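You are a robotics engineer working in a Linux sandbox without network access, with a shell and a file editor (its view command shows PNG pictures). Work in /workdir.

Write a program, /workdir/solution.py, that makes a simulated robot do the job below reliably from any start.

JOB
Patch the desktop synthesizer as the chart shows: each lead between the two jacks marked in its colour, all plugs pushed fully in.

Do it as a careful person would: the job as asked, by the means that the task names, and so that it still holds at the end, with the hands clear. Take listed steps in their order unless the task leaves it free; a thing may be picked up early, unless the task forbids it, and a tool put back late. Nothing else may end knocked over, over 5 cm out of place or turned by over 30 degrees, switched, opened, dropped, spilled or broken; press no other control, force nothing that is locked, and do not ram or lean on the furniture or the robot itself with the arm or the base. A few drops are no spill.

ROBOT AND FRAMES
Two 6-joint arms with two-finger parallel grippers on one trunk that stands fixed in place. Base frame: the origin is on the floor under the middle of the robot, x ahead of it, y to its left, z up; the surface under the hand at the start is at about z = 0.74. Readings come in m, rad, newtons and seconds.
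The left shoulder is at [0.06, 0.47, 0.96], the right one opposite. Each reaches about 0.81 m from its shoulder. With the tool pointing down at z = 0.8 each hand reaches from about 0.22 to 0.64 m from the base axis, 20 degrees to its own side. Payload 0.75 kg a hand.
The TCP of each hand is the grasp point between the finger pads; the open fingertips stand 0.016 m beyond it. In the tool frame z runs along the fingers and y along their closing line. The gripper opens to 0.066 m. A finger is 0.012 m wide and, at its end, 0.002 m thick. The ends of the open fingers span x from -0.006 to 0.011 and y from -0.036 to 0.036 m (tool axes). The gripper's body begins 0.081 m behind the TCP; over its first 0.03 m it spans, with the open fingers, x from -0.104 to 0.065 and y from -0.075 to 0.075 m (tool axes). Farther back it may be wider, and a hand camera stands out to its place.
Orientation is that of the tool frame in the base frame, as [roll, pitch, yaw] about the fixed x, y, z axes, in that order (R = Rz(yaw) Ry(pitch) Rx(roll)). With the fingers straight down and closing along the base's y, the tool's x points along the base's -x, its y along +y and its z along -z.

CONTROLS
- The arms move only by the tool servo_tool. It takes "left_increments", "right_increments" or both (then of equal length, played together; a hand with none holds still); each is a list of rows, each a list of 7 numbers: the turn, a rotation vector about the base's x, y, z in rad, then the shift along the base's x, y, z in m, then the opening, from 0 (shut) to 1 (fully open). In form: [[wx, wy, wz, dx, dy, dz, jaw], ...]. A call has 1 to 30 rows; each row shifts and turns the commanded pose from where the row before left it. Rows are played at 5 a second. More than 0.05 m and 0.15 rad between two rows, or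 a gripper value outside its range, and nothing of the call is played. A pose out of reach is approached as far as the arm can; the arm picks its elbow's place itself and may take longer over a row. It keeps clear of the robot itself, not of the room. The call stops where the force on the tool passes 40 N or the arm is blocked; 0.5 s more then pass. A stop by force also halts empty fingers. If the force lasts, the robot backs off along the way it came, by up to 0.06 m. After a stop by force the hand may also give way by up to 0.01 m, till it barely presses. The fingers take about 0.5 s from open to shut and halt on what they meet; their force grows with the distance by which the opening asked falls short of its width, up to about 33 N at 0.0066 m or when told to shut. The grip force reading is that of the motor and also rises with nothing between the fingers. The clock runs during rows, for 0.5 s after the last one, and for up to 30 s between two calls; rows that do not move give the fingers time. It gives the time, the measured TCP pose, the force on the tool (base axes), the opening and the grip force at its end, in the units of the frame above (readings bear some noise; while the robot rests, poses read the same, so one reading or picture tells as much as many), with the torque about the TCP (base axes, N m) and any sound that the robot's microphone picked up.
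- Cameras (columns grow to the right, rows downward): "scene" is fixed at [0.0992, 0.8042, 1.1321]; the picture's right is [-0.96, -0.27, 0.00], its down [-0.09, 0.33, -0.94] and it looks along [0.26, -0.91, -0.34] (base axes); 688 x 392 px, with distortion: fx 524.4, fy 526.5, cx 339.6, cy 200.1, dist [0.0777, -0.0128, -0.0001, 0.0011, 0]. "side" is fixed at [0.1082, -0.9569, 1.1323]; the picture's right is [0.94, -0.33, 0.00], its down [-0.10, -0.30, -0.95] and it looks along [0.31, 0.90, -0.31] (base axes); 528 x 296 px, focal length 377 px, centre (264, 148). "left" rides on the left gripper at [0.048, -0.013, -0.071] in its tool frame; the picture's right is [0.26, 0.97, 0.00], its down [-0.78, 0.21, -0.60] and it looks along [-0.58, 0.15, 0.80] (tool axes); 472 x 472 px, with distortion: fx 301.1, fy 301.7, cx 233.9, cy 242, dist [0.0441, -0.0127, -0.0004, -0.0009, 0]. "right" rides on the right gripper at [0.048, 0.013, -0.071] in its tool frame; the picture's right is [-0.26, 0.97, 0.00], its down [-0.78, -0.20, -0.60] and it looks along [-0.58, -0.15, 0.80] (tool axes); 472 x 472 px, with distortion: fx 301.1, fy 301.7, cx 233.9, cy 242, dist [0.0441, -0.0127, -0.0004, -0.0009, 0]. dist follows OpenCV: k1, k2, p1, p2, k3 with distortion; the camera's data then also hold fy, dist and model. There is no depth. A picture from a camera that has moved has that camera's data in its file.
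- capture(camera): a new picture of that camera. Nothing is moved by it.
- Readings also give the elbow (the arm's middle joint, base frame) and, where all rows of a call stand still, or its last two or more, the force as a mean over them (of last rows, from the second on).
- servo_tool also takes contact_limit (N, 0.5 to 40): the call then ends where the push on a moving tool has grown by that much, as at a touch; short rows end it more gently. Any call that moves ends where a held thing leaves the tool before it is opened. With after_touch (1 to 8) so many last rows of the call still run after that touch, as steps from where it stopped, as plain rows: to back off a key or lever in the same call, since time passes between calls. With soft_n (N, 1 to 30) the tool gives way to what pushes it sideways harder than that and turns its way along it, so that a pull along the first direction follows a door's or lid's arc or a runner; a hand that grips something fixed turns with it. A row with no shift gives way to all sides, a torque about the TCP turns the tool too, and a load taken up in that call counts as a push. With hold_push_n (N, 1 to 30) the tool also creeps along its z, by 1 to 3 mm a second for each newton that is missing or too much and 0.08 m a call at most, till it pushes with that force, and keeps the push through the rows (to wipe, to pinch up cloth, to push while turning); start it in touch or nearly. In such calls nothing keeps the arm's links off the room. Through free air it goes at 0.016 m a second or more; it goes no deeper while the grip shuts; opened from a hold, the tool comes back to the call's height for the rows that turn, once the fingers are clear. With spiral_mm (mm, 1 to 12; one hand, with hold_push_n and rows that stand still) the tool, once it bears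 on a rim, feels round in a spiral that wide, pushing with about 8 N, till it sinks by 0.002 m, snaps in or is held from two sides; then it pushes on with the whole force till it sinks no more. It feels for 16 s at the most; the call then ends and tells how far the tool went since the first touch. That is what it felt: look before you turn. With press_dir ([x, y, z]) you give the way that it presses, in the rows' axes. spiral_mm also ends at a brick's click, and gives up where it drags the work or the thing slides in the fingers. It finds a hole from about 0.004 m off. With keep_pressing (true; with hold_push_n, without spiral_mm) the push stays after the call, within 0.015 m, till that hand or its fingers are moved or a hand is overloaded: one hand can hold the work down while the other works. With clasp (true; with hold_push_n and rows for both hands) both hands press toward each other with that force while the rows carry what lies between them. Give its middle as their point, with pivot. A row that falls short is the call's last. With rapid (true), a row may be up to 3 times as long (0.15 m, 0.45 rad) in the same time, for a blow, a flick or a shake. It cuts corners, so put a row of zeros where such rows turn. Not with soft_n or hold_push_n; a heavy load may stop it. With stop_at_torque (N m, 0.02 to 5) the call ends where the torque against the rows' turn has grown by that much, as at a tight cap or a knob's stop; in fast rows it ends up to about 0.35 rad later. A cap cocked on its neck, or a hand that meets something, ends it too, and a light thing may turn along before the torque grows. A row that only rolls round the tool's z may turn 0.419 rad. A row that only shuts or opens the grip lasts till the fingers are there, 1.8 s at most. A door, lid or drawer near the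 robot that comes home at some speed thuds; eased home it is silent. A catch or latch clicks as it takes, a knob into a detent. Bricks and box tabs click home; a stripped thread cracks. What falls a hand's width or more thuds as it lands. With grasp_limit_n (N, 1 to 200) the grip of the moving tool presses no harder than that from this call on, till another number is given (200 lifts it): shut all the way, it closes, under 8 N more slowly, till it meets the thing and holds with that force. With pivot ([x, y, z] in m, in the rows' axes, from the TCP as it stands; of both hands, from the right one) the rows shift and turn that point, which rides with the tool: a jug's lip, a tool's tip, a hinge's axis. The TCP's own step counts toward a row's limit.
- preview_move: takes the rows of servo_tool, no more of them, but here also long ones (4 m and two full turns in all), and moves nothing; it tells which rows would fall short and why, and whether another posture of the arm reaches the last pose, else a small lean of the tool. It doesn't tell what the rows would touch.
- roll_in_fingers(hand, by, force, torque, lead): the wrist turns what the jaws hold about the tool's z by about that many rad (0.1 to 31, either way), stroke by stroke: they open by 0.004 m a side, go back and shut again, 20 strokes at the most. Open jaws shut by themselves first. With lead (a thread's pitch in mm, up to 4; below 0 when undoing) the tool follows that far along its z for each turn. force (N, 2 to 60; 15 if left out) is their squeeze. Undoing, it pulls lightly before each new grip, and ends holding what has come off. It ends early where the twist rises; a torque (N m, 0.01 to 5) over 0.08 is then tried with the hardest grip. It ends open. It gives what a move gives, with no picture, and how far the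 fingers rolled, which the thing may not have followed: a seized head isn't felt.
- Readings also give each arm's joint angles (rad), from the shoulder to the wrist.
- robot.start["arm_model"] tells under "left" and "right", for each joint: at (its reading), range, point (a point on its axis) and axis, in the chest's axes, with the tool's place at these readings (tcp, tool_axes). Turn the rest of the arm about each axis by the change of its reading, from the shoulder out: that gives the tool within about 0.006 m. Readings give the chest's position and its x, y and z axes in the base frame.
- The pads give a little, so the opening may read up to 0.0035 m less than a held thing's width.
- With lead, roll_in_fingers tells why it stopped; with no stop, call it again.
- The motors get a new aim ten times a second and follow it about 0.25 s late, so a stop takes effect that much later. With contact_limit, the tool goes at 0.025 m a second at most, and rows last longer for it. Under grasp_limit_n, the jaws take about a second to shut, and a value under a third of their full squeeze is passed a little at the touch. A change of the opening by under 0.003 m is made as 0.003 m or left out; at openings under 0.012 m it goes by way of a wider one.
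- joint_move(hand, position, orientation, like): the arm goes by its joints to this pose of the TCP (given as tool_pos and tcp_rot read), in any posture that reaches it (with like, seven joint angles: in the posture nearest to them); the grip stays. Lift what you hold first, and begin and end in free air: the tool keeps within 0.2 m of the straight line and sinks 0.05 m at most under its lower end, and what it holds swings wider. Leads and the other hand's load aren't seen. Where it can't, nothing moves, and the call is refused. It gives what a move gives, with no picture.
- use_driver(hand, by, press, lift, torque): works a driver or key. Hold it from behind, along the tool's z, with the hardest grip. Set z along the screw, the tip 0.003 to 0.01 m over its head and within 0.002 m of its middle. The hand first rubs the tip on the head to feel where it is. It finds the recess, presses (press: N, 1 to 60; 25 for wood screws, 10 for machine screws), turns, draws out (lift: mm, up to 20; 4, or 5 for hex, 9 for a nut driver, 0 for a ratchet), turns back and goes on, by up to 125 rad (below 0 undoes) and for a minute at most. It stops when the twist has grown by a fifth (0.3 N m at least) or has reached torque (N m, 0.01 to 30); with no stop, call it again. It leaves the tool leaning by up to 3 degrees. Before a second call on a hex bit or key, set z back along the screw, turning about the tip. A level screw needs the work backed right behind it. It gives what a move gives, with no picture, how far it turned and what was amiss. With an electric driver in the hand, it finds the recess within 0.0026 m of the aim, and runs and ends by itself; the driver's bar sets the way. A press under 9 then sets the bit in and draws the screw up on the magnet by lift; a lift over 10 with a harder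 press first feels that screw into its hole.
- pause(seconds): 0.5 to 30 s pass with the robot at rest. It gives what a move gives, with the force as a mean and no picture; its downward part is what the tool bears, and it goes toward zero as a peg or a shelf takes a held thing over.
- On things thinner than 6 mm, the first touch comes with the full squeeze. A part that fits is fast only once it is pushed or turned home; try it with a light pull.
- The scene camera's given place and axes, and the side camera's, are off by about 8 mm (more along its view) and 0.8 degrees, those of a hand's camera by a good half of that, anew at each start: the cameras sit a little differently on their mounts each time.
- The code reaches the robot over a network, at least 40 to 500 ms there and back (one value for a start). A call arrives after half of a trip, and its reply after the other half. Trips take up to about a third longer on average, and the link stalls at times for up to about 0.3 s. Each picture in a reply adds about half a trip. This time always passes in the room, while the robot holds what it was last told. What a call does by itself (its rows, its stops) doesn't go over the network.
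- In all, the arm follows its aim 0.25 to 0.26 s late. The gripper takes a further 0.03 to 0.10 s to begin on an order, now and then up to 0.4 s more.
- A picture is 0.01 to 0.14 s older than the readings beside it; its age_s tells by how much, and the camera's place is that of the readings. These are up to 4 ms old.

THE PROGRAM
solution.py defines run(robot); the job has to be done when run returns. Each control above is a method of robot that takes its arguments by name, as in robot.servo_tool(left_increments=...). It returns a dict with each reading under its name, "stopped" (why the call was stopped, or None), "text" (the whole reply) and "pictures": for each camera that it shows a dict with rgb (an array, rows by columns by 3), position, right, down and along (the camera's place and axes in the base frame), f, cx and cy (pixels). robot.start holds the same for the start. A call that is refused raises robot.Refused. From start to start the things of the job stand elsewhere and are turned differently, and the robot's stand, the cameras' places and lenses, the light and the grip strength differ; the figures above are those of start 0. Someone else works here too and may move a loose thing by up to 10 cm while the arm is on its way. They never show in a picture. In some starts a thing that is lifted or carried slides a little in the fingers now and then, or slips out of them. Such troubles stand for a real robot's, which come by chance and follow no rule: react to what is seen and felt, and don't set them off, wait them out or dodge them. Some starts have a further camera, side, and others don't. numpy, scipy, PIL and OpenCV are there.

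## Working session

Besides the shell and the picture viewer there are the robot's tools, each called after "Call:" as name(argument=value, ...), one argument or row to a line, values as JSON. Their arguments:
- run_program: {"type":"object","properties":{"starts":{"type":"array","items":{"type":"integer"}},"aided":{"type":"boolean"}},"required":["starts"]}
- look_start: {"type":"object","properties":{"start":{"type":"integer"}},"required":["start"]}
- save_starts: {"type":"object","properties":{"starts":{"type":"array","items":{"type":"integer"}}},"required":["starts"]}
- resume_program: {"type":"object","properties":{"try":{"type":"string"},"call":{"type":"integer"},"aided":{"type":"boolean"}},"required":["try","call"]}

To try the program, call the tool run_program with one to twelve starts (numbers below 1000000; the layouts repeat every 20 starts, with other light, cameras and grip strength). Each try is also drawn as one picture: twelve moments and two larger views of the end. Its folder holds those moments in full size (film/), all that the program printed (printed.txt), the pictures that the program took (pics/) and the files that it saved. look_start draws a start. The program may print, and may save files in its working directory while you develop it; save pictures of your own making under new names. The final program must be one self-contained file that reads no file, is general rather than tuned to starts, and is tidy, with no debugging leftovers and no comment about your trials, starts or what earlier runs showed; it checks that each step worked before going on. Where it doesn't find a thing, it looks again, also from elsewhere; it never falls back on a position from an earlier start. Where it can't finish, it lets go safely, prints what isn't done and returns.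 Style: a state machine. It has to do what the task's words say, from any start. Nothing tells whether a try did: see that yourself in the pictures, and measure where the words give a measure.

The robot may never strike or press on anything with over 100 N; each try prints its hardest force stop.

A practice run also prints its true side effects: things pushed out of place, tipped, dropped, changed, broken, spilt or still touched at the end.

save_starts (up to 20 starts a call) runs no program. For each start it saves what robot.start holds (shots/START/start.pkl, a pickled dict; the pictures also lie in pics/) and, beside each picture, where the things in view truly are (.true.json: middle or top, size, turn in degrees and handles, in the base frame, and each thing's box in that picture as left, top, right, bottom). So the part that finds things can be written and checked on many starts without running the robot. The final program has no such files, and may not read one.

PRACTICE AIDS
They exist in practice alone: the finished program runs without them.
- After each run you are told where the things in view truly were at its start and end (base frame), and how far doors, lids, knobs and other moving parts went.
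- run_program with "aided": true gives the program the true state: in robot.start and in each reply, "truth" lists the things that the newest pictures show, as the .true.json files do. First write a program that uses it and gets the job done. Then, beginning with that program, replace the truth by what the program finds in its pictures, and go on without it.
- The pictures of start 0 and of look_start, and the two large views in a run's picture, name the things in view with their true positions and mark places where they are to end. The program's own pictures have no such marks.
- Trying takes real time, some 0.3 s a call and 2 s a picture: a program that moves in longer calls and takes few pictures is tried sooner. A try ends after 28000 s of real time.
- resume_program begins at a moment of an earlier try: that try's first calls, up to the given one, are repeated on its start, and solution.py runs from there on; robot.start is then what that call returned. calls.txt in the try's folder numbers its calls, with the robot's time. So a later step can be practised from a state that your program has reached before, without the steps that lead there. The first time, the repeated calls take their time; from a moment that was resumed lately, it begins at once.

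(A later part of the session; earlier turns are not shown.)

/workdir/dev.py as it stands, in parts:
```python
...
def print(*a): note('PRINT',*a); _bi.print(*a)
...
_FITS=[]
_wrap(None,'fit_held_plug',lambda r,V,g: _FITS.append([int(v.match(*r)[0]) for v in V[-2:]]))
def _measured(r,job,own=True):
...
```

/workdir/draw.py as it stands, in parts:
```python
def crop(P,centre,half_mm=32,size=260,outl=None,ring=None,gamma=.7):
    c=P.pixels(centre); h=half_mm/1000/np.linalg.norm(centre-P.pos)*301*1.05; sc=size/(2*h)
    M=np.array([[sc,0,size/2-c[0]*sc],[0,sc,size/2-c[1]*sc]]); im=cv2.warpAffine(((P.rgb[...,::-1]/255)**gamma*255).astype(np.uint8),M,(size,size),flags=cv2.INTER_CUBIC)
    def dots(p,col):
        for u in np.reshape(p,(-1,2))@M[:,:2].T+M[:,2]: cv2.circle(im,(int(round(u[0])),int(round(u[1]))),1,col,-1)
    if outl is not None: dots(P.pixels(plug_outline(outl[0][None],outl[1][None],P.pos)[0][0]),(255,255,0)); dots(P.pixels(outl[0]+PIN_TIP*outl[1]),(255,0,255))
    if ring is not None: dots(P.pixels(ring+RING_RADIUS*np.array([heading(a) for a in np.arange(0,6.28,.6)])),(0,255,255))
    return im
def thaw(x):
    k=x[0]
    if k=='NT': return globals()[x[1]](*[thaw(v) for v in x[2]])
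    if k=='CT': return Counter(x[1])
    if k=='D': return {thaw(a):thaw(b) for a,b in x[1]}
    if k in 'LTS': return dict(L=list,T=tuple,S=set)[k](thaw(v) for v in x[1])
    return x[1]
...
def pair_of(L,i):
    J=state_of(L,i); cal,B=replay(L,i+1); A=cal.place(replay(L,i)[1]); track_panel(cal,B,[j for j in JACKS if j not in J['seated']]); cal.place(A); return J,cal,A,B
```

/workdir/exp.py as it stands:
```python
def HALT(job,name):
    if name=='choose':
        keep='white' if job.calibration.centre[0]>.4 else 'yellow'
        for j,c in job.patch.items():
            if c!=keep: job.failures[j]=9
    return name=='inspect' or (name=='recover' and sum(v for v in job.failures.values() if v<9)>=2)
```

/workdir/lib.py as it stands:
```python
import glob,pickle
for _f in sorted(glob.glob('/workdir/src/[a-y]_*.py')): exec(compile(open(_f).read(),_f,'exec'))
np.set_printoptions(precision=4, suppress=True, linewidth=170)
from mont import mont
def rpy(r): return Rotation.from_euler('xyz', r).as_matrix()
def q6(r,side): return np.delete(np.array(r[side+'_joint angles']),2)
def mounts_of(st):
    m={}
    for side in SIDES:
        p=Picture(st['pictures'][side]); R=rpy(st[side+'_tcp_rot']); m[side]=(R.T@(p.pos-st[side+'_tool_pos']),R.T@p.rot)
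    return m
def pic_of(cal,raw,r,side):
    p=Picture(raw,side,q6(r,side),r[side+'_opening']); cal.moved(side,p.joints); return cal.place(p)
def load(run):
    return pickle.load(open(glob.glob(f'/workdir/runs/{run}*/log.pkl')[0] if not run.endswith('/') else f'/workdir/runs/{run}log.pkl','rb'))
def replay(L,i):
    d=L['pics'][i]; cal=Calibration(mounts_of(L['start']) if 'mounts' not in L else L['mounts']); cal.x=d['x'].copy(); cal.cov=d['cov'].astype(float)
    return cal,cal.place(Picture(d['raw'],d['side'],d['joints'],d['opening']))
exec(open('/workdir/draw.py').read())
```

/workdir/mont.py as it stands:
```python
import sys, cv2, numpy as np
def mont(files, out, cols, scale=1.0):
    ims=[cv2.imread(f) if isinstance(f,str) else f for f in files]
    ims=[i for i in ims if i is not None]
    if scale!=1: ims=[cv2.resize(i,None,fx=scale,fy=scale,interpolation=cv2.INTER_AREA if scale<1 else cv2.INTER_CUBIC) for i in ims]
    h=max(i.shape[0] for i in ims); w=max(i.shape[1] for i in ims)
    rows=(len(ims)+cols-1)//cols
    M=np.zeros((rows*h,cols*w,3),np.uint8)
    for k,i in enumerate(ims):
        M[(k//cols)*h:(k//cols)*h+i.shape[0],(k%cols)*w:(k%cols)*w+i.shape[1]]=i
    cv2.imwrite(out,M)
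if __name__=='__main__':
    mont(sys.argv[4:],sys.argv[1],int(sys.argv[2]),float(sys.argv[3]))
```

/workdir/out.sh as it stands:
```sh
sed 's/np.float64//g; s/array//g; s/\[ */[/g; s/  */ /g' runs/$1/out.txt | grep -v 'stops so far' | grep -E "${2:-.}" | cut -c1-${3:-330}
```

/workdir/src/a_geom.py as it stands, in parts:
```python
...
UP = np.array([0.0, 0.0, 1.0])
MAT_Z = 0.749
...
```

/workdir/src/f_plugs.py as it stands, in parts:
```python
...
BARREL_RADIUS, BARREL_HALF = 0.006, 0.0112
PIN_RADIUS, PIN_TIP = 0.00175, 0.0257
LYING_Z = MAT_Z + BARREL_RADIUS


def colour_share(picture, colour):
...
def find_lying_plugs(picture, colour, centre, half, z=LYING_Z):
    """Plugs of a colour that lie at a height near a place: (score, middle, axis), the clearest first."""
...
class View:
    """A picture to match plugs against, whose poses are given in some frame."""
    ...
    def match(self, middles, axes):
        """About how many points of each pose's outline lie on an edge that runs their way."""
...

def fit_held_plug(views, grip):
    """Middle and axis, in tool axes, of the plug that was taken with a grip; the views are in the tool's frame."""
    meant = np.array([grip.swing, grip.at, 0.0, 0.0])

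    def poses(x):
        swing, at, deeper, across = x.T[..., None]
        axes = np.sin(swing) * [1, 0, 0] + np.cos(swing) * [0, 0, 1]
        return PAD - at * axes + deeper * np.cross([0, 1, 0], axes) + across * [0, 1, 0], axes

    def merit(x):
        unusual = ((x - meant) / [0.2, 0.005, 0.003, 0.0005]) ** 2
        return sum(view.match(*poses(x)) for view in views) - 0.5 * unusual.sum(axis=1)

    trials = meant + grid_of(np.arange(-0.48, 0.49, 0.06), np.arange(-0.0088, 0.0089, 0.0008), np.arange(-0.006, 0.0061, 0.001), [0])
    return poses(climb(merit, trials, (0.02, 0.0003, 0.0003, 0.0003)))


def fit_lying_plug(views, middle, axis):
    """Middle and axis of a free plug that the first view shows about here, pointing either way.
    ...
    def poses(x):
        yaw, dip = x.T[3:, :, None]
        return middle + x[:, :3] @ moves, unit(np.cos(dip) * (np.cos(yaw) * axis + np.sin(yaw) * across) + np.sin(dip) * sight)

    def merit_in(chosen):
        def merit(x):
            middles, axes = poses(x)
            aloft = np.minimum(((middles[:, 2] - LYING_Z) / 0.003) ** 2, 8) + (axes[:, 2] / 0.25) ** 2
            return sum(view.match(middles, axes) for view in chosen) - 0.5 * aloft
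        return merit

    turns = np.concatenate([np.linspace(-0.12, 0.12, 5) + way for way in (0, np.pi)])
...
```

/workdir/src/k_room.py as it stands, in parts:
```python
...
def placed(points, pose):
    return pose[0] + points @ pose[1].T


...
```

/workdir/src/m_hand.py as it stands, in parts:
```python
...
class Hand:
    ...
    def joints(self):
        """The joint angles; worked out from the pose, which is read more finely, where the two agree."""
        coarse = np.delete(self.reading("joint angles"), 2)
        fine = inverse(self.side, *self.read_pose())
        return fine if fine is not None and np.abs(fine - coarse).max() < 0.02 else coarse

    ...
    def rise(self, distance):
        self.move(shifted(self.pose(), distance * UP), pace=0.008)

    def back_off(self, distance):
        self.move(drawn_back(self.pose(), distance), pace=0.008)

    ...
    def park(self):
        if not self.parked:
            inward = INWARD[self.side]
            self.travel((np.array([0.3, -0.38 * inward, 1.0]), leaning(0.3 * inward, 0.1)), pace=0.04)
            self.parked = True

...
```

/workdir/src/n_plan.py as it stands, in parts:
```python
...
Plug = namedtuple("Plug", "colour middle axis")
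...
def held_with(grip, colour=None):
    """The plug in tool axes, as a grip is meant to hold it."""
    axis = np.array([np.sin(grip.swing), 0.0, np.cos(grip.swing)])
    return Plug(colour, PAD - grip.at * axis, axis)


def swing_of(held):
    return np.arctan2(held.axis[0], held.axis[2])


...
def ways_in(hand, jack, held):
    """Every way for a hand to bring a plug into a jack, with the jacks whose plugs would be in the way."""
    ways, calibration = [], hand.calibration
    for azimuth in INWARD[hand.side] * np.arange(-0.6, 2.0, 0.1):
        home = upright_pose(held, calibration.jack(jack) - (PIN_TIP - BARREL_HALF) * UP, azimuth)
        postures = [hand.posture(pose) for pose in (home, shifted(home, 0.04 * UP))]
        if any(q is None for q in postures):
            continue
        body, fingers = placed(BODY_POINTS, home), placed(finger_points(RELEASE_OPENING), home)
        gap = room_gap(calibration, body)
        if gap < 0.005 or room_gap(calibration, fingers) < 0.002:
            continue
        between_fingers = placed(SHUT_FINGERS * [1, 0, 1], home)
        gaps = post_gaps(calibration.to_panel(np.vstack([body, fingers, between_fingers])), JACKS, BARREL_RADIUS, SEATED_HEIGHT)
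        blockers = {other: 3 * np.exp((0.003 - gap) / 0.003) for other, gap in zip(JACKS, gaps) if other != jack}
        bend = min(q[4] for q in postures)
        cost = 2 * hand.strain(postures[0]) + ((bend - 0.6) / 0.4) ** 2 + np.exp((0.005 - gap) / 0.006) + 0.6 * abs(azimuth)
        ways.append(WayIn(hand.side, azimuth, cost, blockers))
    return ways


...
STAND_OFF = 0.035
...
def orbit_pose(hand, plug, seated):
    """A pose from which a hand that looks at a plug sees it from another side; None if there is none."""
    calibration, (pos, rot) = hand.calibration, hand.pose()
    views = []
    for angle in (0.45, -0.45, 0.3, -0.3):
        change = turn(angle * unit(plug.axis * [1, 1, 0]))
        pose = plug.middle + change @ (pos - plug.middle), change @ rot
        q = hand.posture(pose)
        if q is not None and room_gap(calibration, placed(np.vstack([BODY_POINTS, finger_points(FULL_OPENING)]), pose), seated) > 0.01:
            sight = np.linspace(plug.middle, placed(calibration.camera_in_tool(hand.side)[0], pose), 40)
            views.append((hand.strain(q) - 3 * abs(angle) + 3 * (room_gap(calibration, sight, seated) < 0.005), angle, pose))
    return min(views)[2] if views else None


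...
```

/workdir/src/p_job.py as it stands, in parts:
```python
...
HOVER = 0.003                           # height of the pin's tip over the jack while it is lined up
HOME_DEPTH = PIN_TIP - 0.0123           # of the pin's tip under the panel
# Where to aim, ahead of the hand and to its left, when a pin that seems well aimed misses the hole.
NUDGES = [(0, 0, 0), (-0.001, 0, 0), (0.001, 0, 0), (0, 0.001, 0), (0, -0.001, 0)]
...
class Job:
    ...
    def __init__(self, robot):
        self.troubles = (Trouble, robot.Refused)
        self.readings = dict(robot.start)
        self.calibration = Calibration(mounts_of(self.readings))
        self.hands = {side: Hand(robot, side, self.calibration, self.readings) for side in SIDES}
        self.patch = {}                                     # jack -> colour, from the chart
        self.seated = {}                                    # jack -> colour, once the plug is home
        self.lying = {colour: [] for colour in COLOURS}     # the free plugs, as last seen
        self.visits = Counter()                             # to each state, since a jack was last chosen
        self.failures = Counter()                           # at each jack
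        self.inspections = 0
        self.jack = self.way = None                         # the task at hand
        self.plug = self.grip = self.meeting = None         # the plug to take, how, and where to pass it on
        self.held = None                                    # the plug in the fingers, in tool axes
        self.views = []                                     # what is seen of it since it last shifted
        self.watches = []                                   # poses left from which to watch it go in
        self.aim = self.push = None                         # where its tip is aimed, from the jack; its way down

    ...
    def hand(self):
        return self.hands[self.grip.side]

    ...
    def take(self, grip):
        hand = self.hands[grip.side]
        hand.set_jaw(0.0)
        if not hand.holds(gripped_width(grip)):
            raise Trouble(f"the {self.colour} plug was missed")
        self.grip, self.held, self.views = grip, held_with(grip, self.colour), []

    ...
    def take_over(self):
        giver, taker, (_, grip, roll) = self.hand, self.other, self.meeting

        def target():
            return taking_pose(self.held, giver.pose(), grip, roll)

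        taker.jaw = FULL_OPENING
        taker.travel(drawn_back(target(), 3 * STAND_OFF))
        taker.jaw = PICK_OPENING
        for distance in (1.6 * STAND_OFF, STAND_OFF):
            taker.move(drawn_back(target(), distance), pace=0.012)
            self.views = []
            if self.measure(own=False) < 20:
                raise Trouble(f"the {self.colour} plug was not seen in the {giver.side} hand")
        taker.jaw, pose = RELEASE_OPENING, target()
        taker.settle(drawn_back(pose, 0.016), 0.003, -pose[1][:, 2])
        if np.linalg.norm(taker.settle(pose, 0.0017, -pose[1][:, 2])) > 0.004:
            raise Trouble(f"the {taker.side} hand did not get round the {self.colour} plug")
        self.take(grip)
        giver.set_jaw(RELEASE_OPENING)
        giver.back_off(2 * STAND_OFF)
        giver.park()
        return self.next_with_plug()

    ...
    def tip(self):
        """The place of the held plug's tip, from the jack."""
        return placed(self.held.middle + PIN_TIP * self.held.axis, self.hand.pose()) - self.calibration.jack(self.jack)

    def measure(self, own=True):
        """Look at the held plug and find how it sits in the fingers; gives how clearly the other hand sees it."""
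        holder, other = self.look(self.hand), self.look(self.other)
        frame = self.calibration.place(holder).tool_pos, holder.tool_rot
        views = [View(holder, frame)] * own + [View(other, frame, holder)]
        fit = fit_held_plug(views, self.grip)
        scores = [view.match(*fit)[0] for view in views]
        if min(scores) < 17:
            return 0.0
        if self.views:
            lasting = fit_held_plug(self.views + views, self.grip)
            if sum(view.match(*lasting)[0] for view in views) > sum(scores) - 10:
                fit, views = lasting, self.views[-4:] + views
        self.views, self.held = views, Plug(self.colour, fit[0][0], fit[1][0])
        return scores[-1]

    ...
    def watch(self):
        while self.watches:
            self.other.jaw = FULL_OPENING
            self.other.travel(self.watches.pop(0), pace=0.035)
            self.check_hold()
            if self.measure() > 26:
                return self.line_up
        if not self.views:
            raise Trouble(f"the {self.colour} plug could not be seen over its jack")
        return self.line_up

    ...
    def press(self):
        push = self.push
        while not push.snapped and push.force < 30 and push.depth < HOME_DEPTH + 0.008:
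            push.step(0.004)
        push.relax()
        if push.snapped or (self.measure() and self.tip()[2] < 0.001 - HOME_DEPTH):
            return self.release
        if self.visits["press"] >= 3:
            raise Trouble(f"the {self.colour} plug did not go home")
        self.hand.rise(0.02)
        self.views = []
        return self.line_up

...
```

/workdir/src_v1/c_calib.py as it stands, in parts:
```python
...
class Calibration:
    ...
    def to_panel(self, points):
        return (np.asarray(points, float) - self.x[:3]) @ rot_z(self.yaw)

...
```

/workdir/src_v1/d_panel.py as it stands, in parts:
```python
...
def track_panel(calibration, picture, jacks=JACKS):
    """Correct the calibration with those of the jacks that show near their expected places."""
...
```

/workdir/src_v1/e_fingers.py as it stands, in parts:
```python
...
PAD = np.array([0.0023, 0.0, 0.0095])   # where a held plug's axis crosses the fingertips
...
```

Call:
run_program(
  starts=[11,0],
  aided=true,
)

```text
start 11: the program ran to its end; ended at 277 s after 135 calls; force stops 0; side effects: none; picture: runs/019_start11/film.png
truly, at the start (base frame, m): green patch lead middle [0.473, 0.219, 0.751]; green patch plug middle [0.342, 0.237, 0.755], turned -90.0 degrees; green patch plug middle [0.342, 0.202, 0.755], turned -90.0 degrees; red patch lead middle [0.472, 0.149, 0.751]; red patch plug middle [0.342, 0.167, 0.755], turned -90.0 degrees; red patch plug middle [0.342, 0.132, 0.755], turned -90.0 degrees; white patch lead middle [0.472, 0.079, 0.751]; white patch plug middle [0.341, 0.097, 0.755], turned -90.0 degrees; white patch plug middle [0.341, 0.062, 0.755], turned -90.0 degrees; yellow patch lead middle [0.469, -0.341, 0.751]; yellow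 patch plug middle [0.339, -0.323, 0.755], turned -90.0 degrees; yellow patch plug middle [0.338, -0.358, 0.755], turned -90.0 degrees; orange patch lead middle [0.469, -0.411, 0.751]; orange patch plug middle [0.338, -0.393, 0.755], turned -90.0 degrees; orange patch plug middle [0.338, -0.428, 0.755], turned -90.0 degrees; blue patch lead middle [0.468, -0.481, 0.751]
truly, at the end (base frame, m): green patch lead middle [0.473, 0.219, 0.751]; green patch plug middle [0.342, 0.237, 0.755], turned -90.0 degrees; green patch plug middle [0.342, 0.202, 0.755], turned -90.0 degrees; red patch lead middle [0.472, 0.149, 0.751]; red patch plug middle [0.342, 0.167, 0.755], turned -90.0 degrees; red patch plug middle [0.342, 0.132, 0.755], turned -90.0 degrees; white patch lead middle [0.502, -0.179, 0.857]; white patch plug middle [0.457, -0.261, 0.801], turned 95.0 degrees; white patch plug middle [0.416, -0.156, 0.801], turned 174.0 degrees; yellow patch lead middle [0.469, -0.341, 0.751]; yellow patch plug middle [0.339, -0.323, 0.755], turned -90.0 degrees; yellow patch plug middle [0.339, -0.358, 0.755], turned -90.0 degrees; orange patch lead middle [0.469, -0.411, 0.751]; orange patch plug middle [0.339, -0.393, 0.755], turned -90.0 degrees; orange patch plug middle [0.338, -0.428, 0.755], turned -91.0 degrees; blue patch lead middle [0.469, -0.481, 0.751]

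start 0: the program ran to its end; ended at 183 s after 106 calls; force stops 0; side effects: none; picture: runs/019_start0/film.png
truly, at the start (base frame, m): green patch lead middle [0.356, 0.277, 0.751]; green patch plug middle [0.225, 0.292, 0.755], turned -89.0 degrees; green patch plug middle [0.225, 0.257, 0.755], turned -89.0 degrees; red patch lead middle [0.357, 0.207, 0.751]; red patch plug middle [0.226, 0.222, 0.755], turned -89.0 degrees; red patch plug middle [0.227, 0.187, 0.755], turned -89.0 degrees; white patch lead middle [0.358, 0.137, 0.751]; white patch plug middle [0.227, 0.152, 0.755], turned -89.0 degrees; white patch plug middle [0.228, 0.117, 0.755], turned -89.0 degrees; yellow patch lead middle [0.366, -0.283, 0.751]; yellow patch plug middle [0.235, -0.268, 0.755], turned -89.0 degrees; yellow patch plug middle [0.236, -0.303, 0.755], turned -89.0 degrees; orange patch lead middle [0.368, -0.353, 0.751]; orange patch plug middle [0.237, -0.338, 0.755], turned -89.0 degrees; orange patch plug middle [0.237, -0.373, 0.755], turned -89.0 degrees; blue patch lead middle [0.369, -0.423, 0.751]
truly, at the end (base frame, m): green patch lead middle [0.356, 0.277, 0.751]; green patch plug middle [0.225, 0.292, 0.755], turned -89.0 degrees; green patch plug middle [0.225, 0.257, 0.755], turned -89.0 degrees; red patch lead middle [0.357, 0.207, 0.751]; red patch plug middle [0.226, 0.222, 0.755], turned -89.0 degrees; red patch plug middle [0.227, 0.187, 0.755], turned -89.0 degrees; white patch lead middle [0.358, 0.137, 0.751]; white patch plug middle [0.227, 0.152, 0.755], turned -89.0 degrees; white patch plug middle [0.228, 0.117, 0.755], turned -89.0 degrees; yellow patch lead middle [0.382, -0.034, 0.83]; yellow patch plug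 middle [0.306, 0.056, 0.802], turned -134.0 degrees; yellow patch plug middle [0.351, -0.151, 0.801], turned -79.0 degrees; orange patch lead middle [0.368, -0.353, 0.751]; orange patch plug middle [0.237, -0.338, 0.755], turned -89.0 degrees; orange patch plug middle [0.237, -0.373, 0.755], turned -89.0 degrees; blue patch lead middle [0.369, -0.423, 0.751]
```

```bash
cd /workdir; sh out.sh 019_start11 . 260; echo; sh out.sh 019_start0 . 260
```

```text
[0 p-1] #0 survey 
[18 p7] #1 study_chart 
[20 p8] chart 11
[23 p9] chart 12
[23 p9] #3 find white (3, 2) right az-0.0 t49
[28 p11] lying [88, 84] [-115. 228. -37.] yaw179 dip0 moved [2.1 -0.2 -0.4] err[4. 1. -0.] Tdip0
[28 p11] lying [91, 85] [-115. 193. -37.] yaw179 dip3 moved [1.4 -0.5 -0.2] err[3. 0. -0.] Tdip0
[28 p11] #5 pick left at0.021 sw1.85 tw0.0 for right az-0.0
[31 p12] lying [78] [-117. 192. -36.] yaw178 dip2 moved [1.2 -1.1 1.1] err[2. -0. 1.] Tdip0
[32 p12] settle [-0.2 1.8 0.6]
[33 p12] settle [0. -1.2 0.7]
[34 p12] shut left 0.002 [-4.3 7. 3.9]
[35 p12] #6 offer 
[35 p12] meeting axis [-0.82 -0.13 -0.56] 0.86 -90 [1.3 0.4 1.7 -1.2 0.8 2.2] [0.7 0.7 1.2 0.9 1.3 -0.4]
[36 p12] #7 take_over 
[40 p14] meas 5-1- [[56]] 1 held 108.7 [21. -3.2 -0.2] T58/58
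[43 p16] meas 5-1- [[56]] 1 held 108.5 [20.9 -3.2 -0.5] T58/58
[44 p16] settle [1.2 -0.9 -0.5]
[45 p16] settle [-0.1 1.4 -0.4]
[46 p16] shut right 0.0105 [2.4 2.7 2.6]
[49 p16] #8 carry 
[50 p16] #9 watch az-0.0
[53 p18] meas 7+7+ [[49, 30]] 2 tip [-0.9 -6. 24.8] tilt [-1.4 -2.4] held 50.7 [-6.7 -1.2 -0.1] T3/3
[53 p18] #10 line_up az-0.0
[54 p18] settle [2.5 2. 1.6]
[55 p18] settle [-0.1 0.3 -0. ]
[57 p20] meas 4+6+ [[38, 24], [35, 25]] 4 tip [-0.3 0. 3. ] tilt [0. 0.1] held 51.0 [-6.7 -1.3 -0.1] T1/0
[57 p20] #11 land 
[63 p22] meas 4+8+ [[29, 32], [26, 31]] 6 tip [0.6 0.4 -6.1] tilt [-0.3 0.2] held 51.2 [-6.6 -1.4 -0.1] T1/0
[63 p22] push 1.2/1(-0.0,0.6) 1.4/3(0.4,0.8) 3.3/4(0.3,0.5) 6.4/3(0.3,0.5)
[63 p22] #12 press 
[70 p22] TEXT ['heard: snap']
[71 p22] push 8.5/4(0.5,0.6) 9.4/7(0.8,0.8) 10.1/9(1.4,1.0) 10.3/12(1.5,1.0) 10.4/15(1.5,1.0) 10.7/18(1.6,1.1) 15.0/18(0.9,0.6)!
[71 p22] #13 release 
[76 p24] standing (3, 2) -1.1 [45 53] T[0.416, -0.156, 0.801] 1
[76 p24] #15 find white (5, 1) right az-0.2 t161
[80 p26] lying [84, 77] [-123. 228. -32.] yaw150 dip11 moved [-1.8 -0.3 4.1] err[2. -1. 2.] Tdip18
[80 p26] lying [0, 0] [172. 24. -36.] yaw153 dip-0 moved [85.8 -44.6 -42.5] err[212. 45. -46.] Tdip89
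[80 p26] #17 pick left at0.021 sw1.57 tw0.0 for right az-0.2
[83 p27] lying [76] [-124. 227. -31.] yaw146 dip10 moved [1. -0.8 1.1] err[0. -2. 3.] Tdip18
[84 p27] settle [1. -0.4 1.7]
[85 p27] settle [-0.9 0.7 0.3]
[86 p27] shut left 0.002 [-2.5 3.8 2. ]
[87 p27] #18 offer 
[87 p27] meeting axis [-0.85 0.25 -0.46] 0.86 -105 [1.1 0.4 1.5 0.2 0.5 0.5] [0.6 0.4 1.8 1.2 1. -0.6]
[88 p27] #19 take_over 
[92 p29] meas 10+2- [[55]] 1 held 84.3 [21.8 -5.6 -0.1] T59/58
[95 p31] meas 9-3- [[65]] 1 held 84.1 [22.1 -5.6 -0.5] T58/58
[96 p31] settle [0.1 -2.2 -1. ]
[97 p31] settle [-0.4 0.5 -1. ]
[98 p31] shut right 0.0105 [-3.3 -3.7 2.4]
[101 p31] #20 carry 
[103 p31] #21 watch az-0.2
[106 p33] meas 1+5+ [[54, 22]] 2 tip [-5.3 -1.2 22.5] tilt [-1.9 -1.8] held 51.1 [-5.5 -0.1 -0.2] T2/3
[109 p35] meas 1+4+ [[55, 8]] 2 tip [-5.5 -1.2 22.1] tilt [-1.9 -1.7] held 51.1 [-5.5 -0.1 -0.2] T2/3
[109 p35] #22 line_up az-0.2
[110 p35] settle [3.7 -1.9 1.6]
[112 p35] settle [-1. -0.6 -0.6] [0.4 1.1 -0.1]
[114 p37] meas 1-3- [[53, 14]] 2 tip [0.2 1. 2.9] tilt [-0. -0.2] held 51.1 [-5.5 -0.1 -0.2] T2/0
[114 p37] #23 land 
[121 p39] meas 2-3- [[43, 12]] 2 tip [2.1 0.2 -6.5] tilt [-0. 0.2] held 51.1 [-5.5 -0.1 -0.2] T3/0
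[121 p39] push 0.4/2(1.6,0.5) 0.8/4(2.7,0.3) 2.9/4(2.5,-0.2) 4.7/5(2.4,0.1) 7.0/5(2.1,0.1)
[121 p39] #24 press 
[129 p39] TEXT ['heard: snap']
[130 p39] push 7.7/8(2.5,0.2) 7.9/11(2.5,0.3) 8.1/14(2.6,0.3) 8.2/17(2.6,0.2) 8.4/20(2.5,0.4) 8.6/24(2.5,0.3) 9.6/26(2.5,0.2) 18.1/22(-0.5,0.1)!
[130 p39] #25 release 
[135 p41] standing (5, 1) -0.8 [66 29] T[0.457, -0.261, 0.801] 1
[135 p41] HALT
[135 p41] END 2 t 277.3 real 690

[0 p-1] #0 survey 
[18 p7] #1 study_chart 
[20 p8] chart 12
[20 p8] #3 find yellow (4, 1) right az0.1 t33
[24 p10] lying [81, 81] [-116. -193. -38.] yaw-178 dip7 moved [1.4 -0.2 -1.4] err[10. 2. -1.] Tdip0
[24 p10] lying [82, 77] [-116. -228. -38.] yaw-176 dip7 moved [0.7 -0.4 -1.4] err[10. 2. -1.] Tdip0
[24 p10] #5 pick right at-0.005 sw0.86 tw0.0 for right az0.1
[26 p11] lying [80] [-116. -228. -38.] yaw-177 dip7 moved [0.7 -0.2 -0. ] err[10. 2. -2.] Tdip0
[27 p11] settle [3.1 0.2 -0.1]
[30 p11] settle [1.2 1.7 0.1] [-2. 0.4 1. ] [-0.6 0.1 0.2]
[31 p11] shut right 0.0105 [-3.3 -1.8 2.8]
[32 p11] #6 carry 
[33 p11] #7 watch az0.1
[36 p13] meas 3+7+ [[39, 35]] 2 tip [-3.2 -5.1 13.3] tilt [-8.2 -1.4] held 56.9 [-4.1 -2.8 -0.3] T9/8
[36 p13] #8 line_up az0.1
[37 p13] settle [2.2 1.8 3.4]
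[39 p13] settle [-1. -1.5 0.9] [0.8 0.4 0. ]
[41 p15] meas 3+5+ [[48, 36], [47, 36]] 4 tip [1.3 -0.6 3. ] tilt [0.6 -0.3] held 56.6 [-4.4 -2.9 -0.3] T0/1
[41 p15] #9 land 
[46 p17] meas 3+5+ [[36, 31], [36, 30]] 6 tip [0.9 -0.3 -6. ] tilt [0.2 0.2] held 56.7 [-4.3 -2.9 -0.4] T1/0
[46 p17] push 2.2/1(1.1,-0.4) 3.2/2(0.7,-0.1) 6.2/2(0.9,-0.2)
[46 p17] #10 press 
[50 p17] TEXT ['heard: snap']
[51 p17] push 7.9/4(0.9,0.1) 9.0/6(0.7,0.2) 9.5/9(0.8,0.1) 13.2/10(0.8,0.2)!
[51 p17] #11 release 
[56 p19] standing (4, 1) -1.4 [56 58] T[0.351, -0.151, 0.801] 1
[56 p19] #13 find yellow (0, 2) right az0.5 t90
[60 p21] lying [85, 80] [-117. -180. -37.] yaw-171 dip-8 moved [0.3 0.2 -0.3] err[9. 4. -0.] Tdip0
[60 p21] #15 pick right at0.021 sw-1.57 tw0.0 for left az-0.3
[63 p22] lying [55] [-117. -180. -37.] yaw-171 dip-8 moved [1.9 -0.3 -0.6] err[9. 4. -1.] Tdip0
[64 p22] settle [3.4 1.8 -0.6]
[65 p22] settle [-0.5 -0.3 1. ]
[66 p22] shut right 0.002 [-0.9 -1.5 2.2]
[67 p22] #16 offer 
[67 p22] meeting axis [-0.63 0.21 -0.75] 0.86 -90 [1.4 0.3 2. -1.3 0.9 -0.8] [0.9 0.6 1.2 0.8 1.1 -0.4]
[68 p22] #17 take_over 
[72 p24] meas 5-6- [[66]] 1 held -82.8 [21.4 3.9 -0.1] T34/35
[75 p26] meas 5-6- [[67]] 1 held -82.6 [21.1 3.9 0.1] T34/35
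[77 p26] settle [1.4 -2.6 3.8] [1.9 1.5 0.2]
[78 p26] settle [-0.8 -1.1 -0.2]
[79 p26] shut left 0.0107 [-4.9 8. 1.2]
[82 p26] #18 carry 
[83 p26] #19 watch az-0.3
[86 p28] meas 4+4+ [[47, 43]] 2 tip [-4.9 5.4 22.6] tilt [0.4 1.9] held 49.1 [-6. 0.9 -0.1] T2/2
[86 p28] #20 line_up az-0.3
[87 p28] settle [3.6 -0. 1.9]
[88 p28] settle [0.6 -0.7 -0. ]
[90 p30] meas 4+4+ [[51, 42], [51, 41]] 4 tip [1. -0.6 3. ] tilt [0.1 -0. ] held 49.1 [-6. 0.9 -0.1] T0/0
[90 p30] #21 land 
[97 p32] meas 3+4+ [[37, 34], [36, 28]] 6 tip [1.3 0.1 -7. ] tilt [-0.4 -0.5] held 49.7 [-5.8 0.9 -0.1] T1/1
[97 p32] push 1.6/1(1.0,0.1) 1.8/3(1.2,-0.1) 3.5/4(1.7,-0.1) 4.7/5(1.9,-0.2) 7.0/5(1.7,0.3)
[97 p32] #22 press 
[100 p32] TEXT ['heard: snap']
[101 p32] push 8.9/6(1.6,0.2) 9.4/9(1.6,0.4) 12.7/10(1.1,0.4)!
[101 p32] #23 release 
[106 p34] standing (0, 2) -1.7 [52 62] T[0.306, 0.056, 0.802] 1
[106 p34] HALT
[106 p34] END 2 t 182.8 real 455
```

```bash
cd /workdir; cat > t49.py <<'E'
from lib import *
L=load('019_start11/'); ims=[]
for i in (28,32,34,36,38):
    J,cal,A,B=pair_of(L,i); nxt=thaw(L['states'][L['pics'][i]['state']+1]['job']); h=nxt['held']
    if i==28: h=Plug('',PAD-0.022*np.array([.995,0,.1])-.0056*np.cross([0,1,0],[.995,0,.1]),np.array([.995,0,.1]))
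    m=placed(h.middle,(A.tool_pos,A.tool_rot)); a=A.tool_rot@h.axis
    ims+= [crop(B,m,40,300),crop(B,m,40,300,(m,a))]
mont(ims[0::2]+ims[1::2],'v/a.png',5,1)
L=load('019_start0/')
for i in (9,10,20,21):
    cal,P=replay(L,i); track_panel(cal,P); T=[t for t in L['pics'][i]['truth'] if t['name']=='yellow patch plug' and t['centre'][2]<.76]
    for s,m,a in find_lying_plugs(P,'yellow',[.235,-.28,0],.08):
        V=View(P); r=fit_lying_plug([V],m,a); print(i,P.joints.round(2),L['pics'][i]['raw'].get('age_s'),cal.to_panel(r[0][0]),np.degrees(np.arctan2(r[1][0,1],r[1][0,0])).round(1),V.match(*r),cal.yaw)
E
python3 t49.py
```

```text
9 [0.58 0.02 2.11 0.14 1.33 0.41] 0.035 [-0.1168 -0.1931 -0.0365] -177.9 [78.4661] 0.026816140402220776
9 [0.58 0.02 2.11 0.14 1.33 0.41] 0.035 [-0.1168 -0.228  -0.0365] -178.4 [80.6584] 0.026816140402220776
10 [ 0.89  0.36  1.71 -0.06  1.68  0.85] 0.023 [-0.1163 -0.1925 -0.0365] -179.7 [77.0448] 0.0262915418388803
10 [ 0.89  0.36  1.71 -0.06  1.68  0.85] 0.023 [-0.1165 -0.2275 -0.0365] -179.5 [71.9441] 0.0262915418388803
20 [0.68 0.1  2.01 0.16 1.34 0.5 ] 0.027 [-0.1167 -0.18   -0.0364] -171.2 [82.1455] 0.02973190329930701
21 [ 0.24  0.02  2.27  0.52  1.22 -0.22] 0.048 [-0.1168 -0.1801 -0.0362] -171.8 [78.2378] 0.029594708465339195
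```

View /workdir/v/a.png

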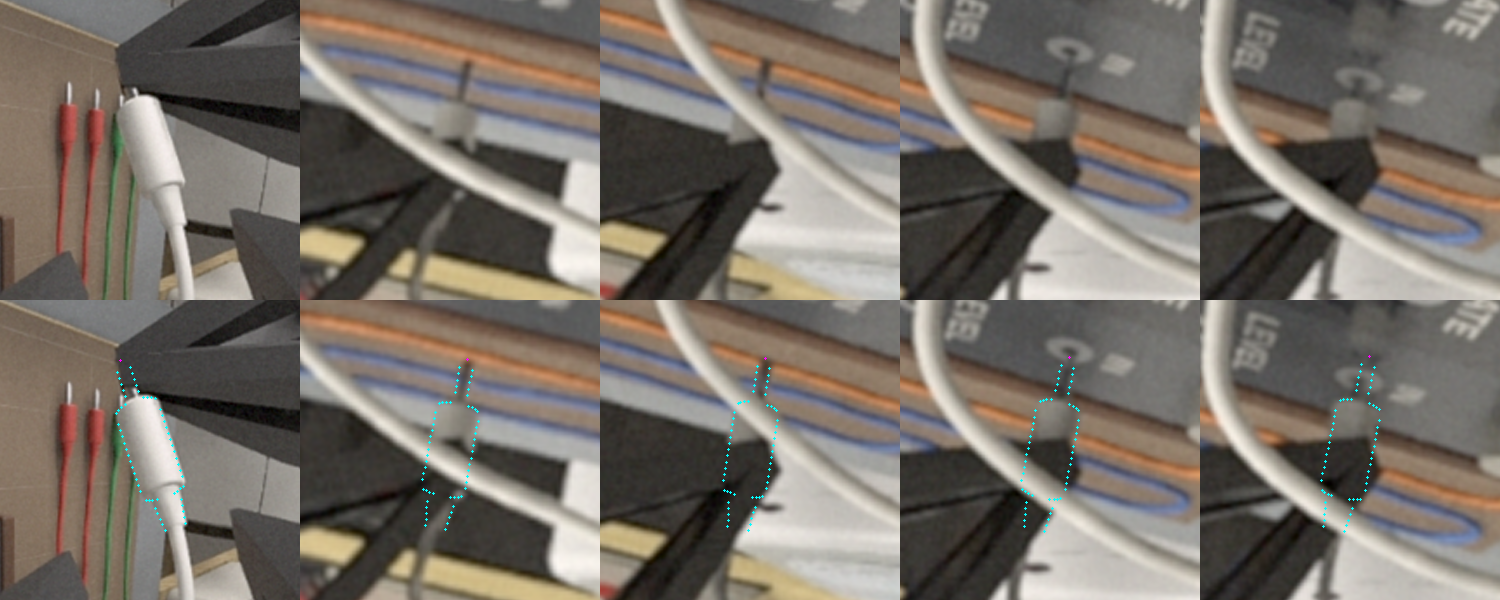

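```bash
cd /workdir; cat > ed.py <<'E'
def sub(f,a,b,n=1):
    f='/workdir/'+f; s=open(f).read(); assert s.count(a)>=1,(f,a); open(f,'w').write(s.replace(a,b) if n==0 else s.replace(a,b,n))
def cut(f,a,b,new):
    f='/workdir/'+f; s=open(f).read(); i=s.index(a); j=s.index(b,i) if b else len(s); open(f,'w').write(s[:i]+new+s[j:])
E
python3 - <<'E'
from ed import *
sub('src/f_plugs.py','''def fit_held_plug(views, grip):
    """Middle and axis, in tool axes, of the plug that was taken with a grip; the views are in the tool's frame."""
''','''def fit_held_plug(views, grip, swing_seen=None):
    """Middle and axis, in tool axes, of the plug that was taken with a grip; the views are in the tool's frame."""
''')
sub('src/f_plugs.py','''        unusual = ((x - meant) / [0.2, 0.005, 0.003, 0.0005]) ** 2
        return sum(view.match(*poses(x)) for view in views) - 0.5 * unusual.sum(axis=1)
''','''        unusual = (((x - meant) / [0.2, 0.005, 0.003, 0.0005]) ** 2).sum(axis=1)
        if swing_seen is not None:
            unusual += np.minimum(((x[:, 0] - swing_seen) / 0.015) ** 2, 16)
        return sum(view.match(*poses(x)) for view in views) - 0.5 * unusual
''')
sub('src/f_plugs.py','''            aloft = np.minimum(((middles[:, 2] - LYING_Z) / 0.003) ** 2, 8) + (axes[:, 2] / 0.25) ** 2
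            return sum(view.match(middles, axes) for view in chosen) - 0.5 * aloft
''','''            aloft = np.minimum(((middles[:, 2] - LYING_Z) / 0.003) ** 2, 8)
            sloping = np.minimum((axes[:, 2] / 0.04) ** 2, 10) + (axes[:, 2] / 0.3) ** 2
            return sum(view.match(middles, axes) for view in chosen) - 0.5 * (aloft + sloping)
''')
sub('src/n_plan.py',"(0.45, -0.45, 0.3, -0.3)","(0.6, -0.6, 0.4, -0.4)")
sub('src/n_plan.py',"(PIN_TIP - BARREL_HALF) * UP","HOME_DEPTH * UP")
sub('src/f_plugs.py',"LYING_Z = MAT_Z + BARREL_RADIUS\n","LYING_Z = MAT_Z + BARREL_RADIUS\nHOME_DEPTH = PIN_TIP - BARREL_HALF  # of the pin's tip under the panel\n")
f='src/p_job.py'
sub(f,"HOME_DEPTH = PIN_TIP - 0.0123           # of the pin's tip under the panel\n","")
sub(f,"self.tip()[2] < 0.001 - HOME_DEPTH","self.tip()[2] < 0.0018 - HOME_DEPTH")
sub(f,'''        self.views = []                                     # what is seen of it since it last shifted
''','''        self.views = []                                     # what is seen of it since it last shifted
        self.swing_seen = None                              # its swing, if that was seen from close by
''')
sub(f,"self.grip, self.held, self.views = grip, held_with(grip, self.colour), []","self.grip, self.held, self.views, self.swing_seen = grip, held_with(grip, self.colour), [], None")
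sub(f,"fit_held_plug(views, self.grip)","fit_held_plug(views, self.grip, self.swing_seen)")
sub(f,"fit_held_plug(self.views + views, self.grip)","fit_held_plug(self.views + views, self.grip, self.swing_seen)")
sub(f,'''        giver.back_off(2 * STAND_OFF)
        giver.park()
''','''        giver.back_off(1.6 * STAND_OFF)
        if self.measure(own=False) > 30:
            self.swing_seen = swing_of(self.held)
        self.views = []
        giver.back_off(STAND_OFF)
        giver.park()
''')
sub(f,'''        self.hand.rise(0.02)
        self.views = []
''','''        self.hand.rise(0.02)
        self.views, self.swing_seen = [], None
''')
sub(f,"if self.measure() > 26:","if self.measure() > (26 if self.swing_seen is None else 0):")
sub('dev.py',"lambda r,V,g: _FITS","lambda r,V,*g: _FITS")
E
cat > summ.py <<'E'
import sys,re,glob
for d in sorted(glob.glob(f'/workdir/runs/{sys.argv[1]}*/')):
    if len(sys.argv)>2 and d.rstrip('/').split('start')[-1] not in sys.argv[2:]: continue
    out=[]; cur=None
    try: lines=open(d+'out.txt').read().split('\n')
    except Exception: print(d,'no out'); continue
    for l in lines:
        m=re.match(r'\[(\d+) p(-?\d+)\] (.*)',l)
        if not m:
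            if l.strip(): out.append(l[:150])
            continue
        t=m[3].strip(); s=re.match(r'#(\d+) (\w+) ?(.*)',t)
        if s:
            n=s[2]
            if n=='find':
                w=s[3].split(); key=w[0][:2]+w[1][1]+w[2][0]
                out.append((f'| {key}#{s[1]}' if key!=cur else 'F')); cur=key
            elif n=='pick':
                w=s[3].split(); out.append(w[0][0]+('' if w[2]=='sw0.86' and w[1]=='at-0.005' else ('pin' if w[1]=='at0.021' else 'bar')+w[2][2:])+('' if w[3]=='tw0.0' else w[3]))
            elif n in('land','line_up','watch','carry','offer'): out.append(dict(land='L',line_up='u',watch='w',carry='c',offer='O')[n])
            elif n in('lay','take_again','inspect','let_go'): out.append(n.upper())
        elif t.startswith('push') and '!' in t: out.append('%dN!'%max(int(x) for x in re.findall(r'/(\d+)\(',t)))
        elif t.startswith('push') and n=='press': out.append('NOSNAP')
        elif t.startswith('standing'): out.append('s'+t.split(')')[1].split()[0].replace('np.float64(',''))
        elif t.startswith(('PRINT','STOP','DEVERR','Traceback')): out.append(f'<<{m[1]} p{m[2]} {t[:110].replace("PRINT Trouble: ","")}>>')
        elif t.startswith('END'): out.append('|| '+t)
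    s=' '.join(out).replace(' c w u L ',' ').replace(' c w u ',' cwu ')
    print(d.split('/')[-2],s,'\n')
E
python3 summ.py 019; : > exp.py; sh mk.sh
```

```text
019_start0 | ye41#3 r 10N! s-1.4 | ye02#13 rpin-1.57 O 10N! s-1.7 || END 2 t 182.8 real 455 

019_start11 | wh32#3 lpin1.85 O 18N! s-1.1 | wh51#15 lpin1.57 O 26N! s-0.8 || END 2 t 277.3 real 690 
```

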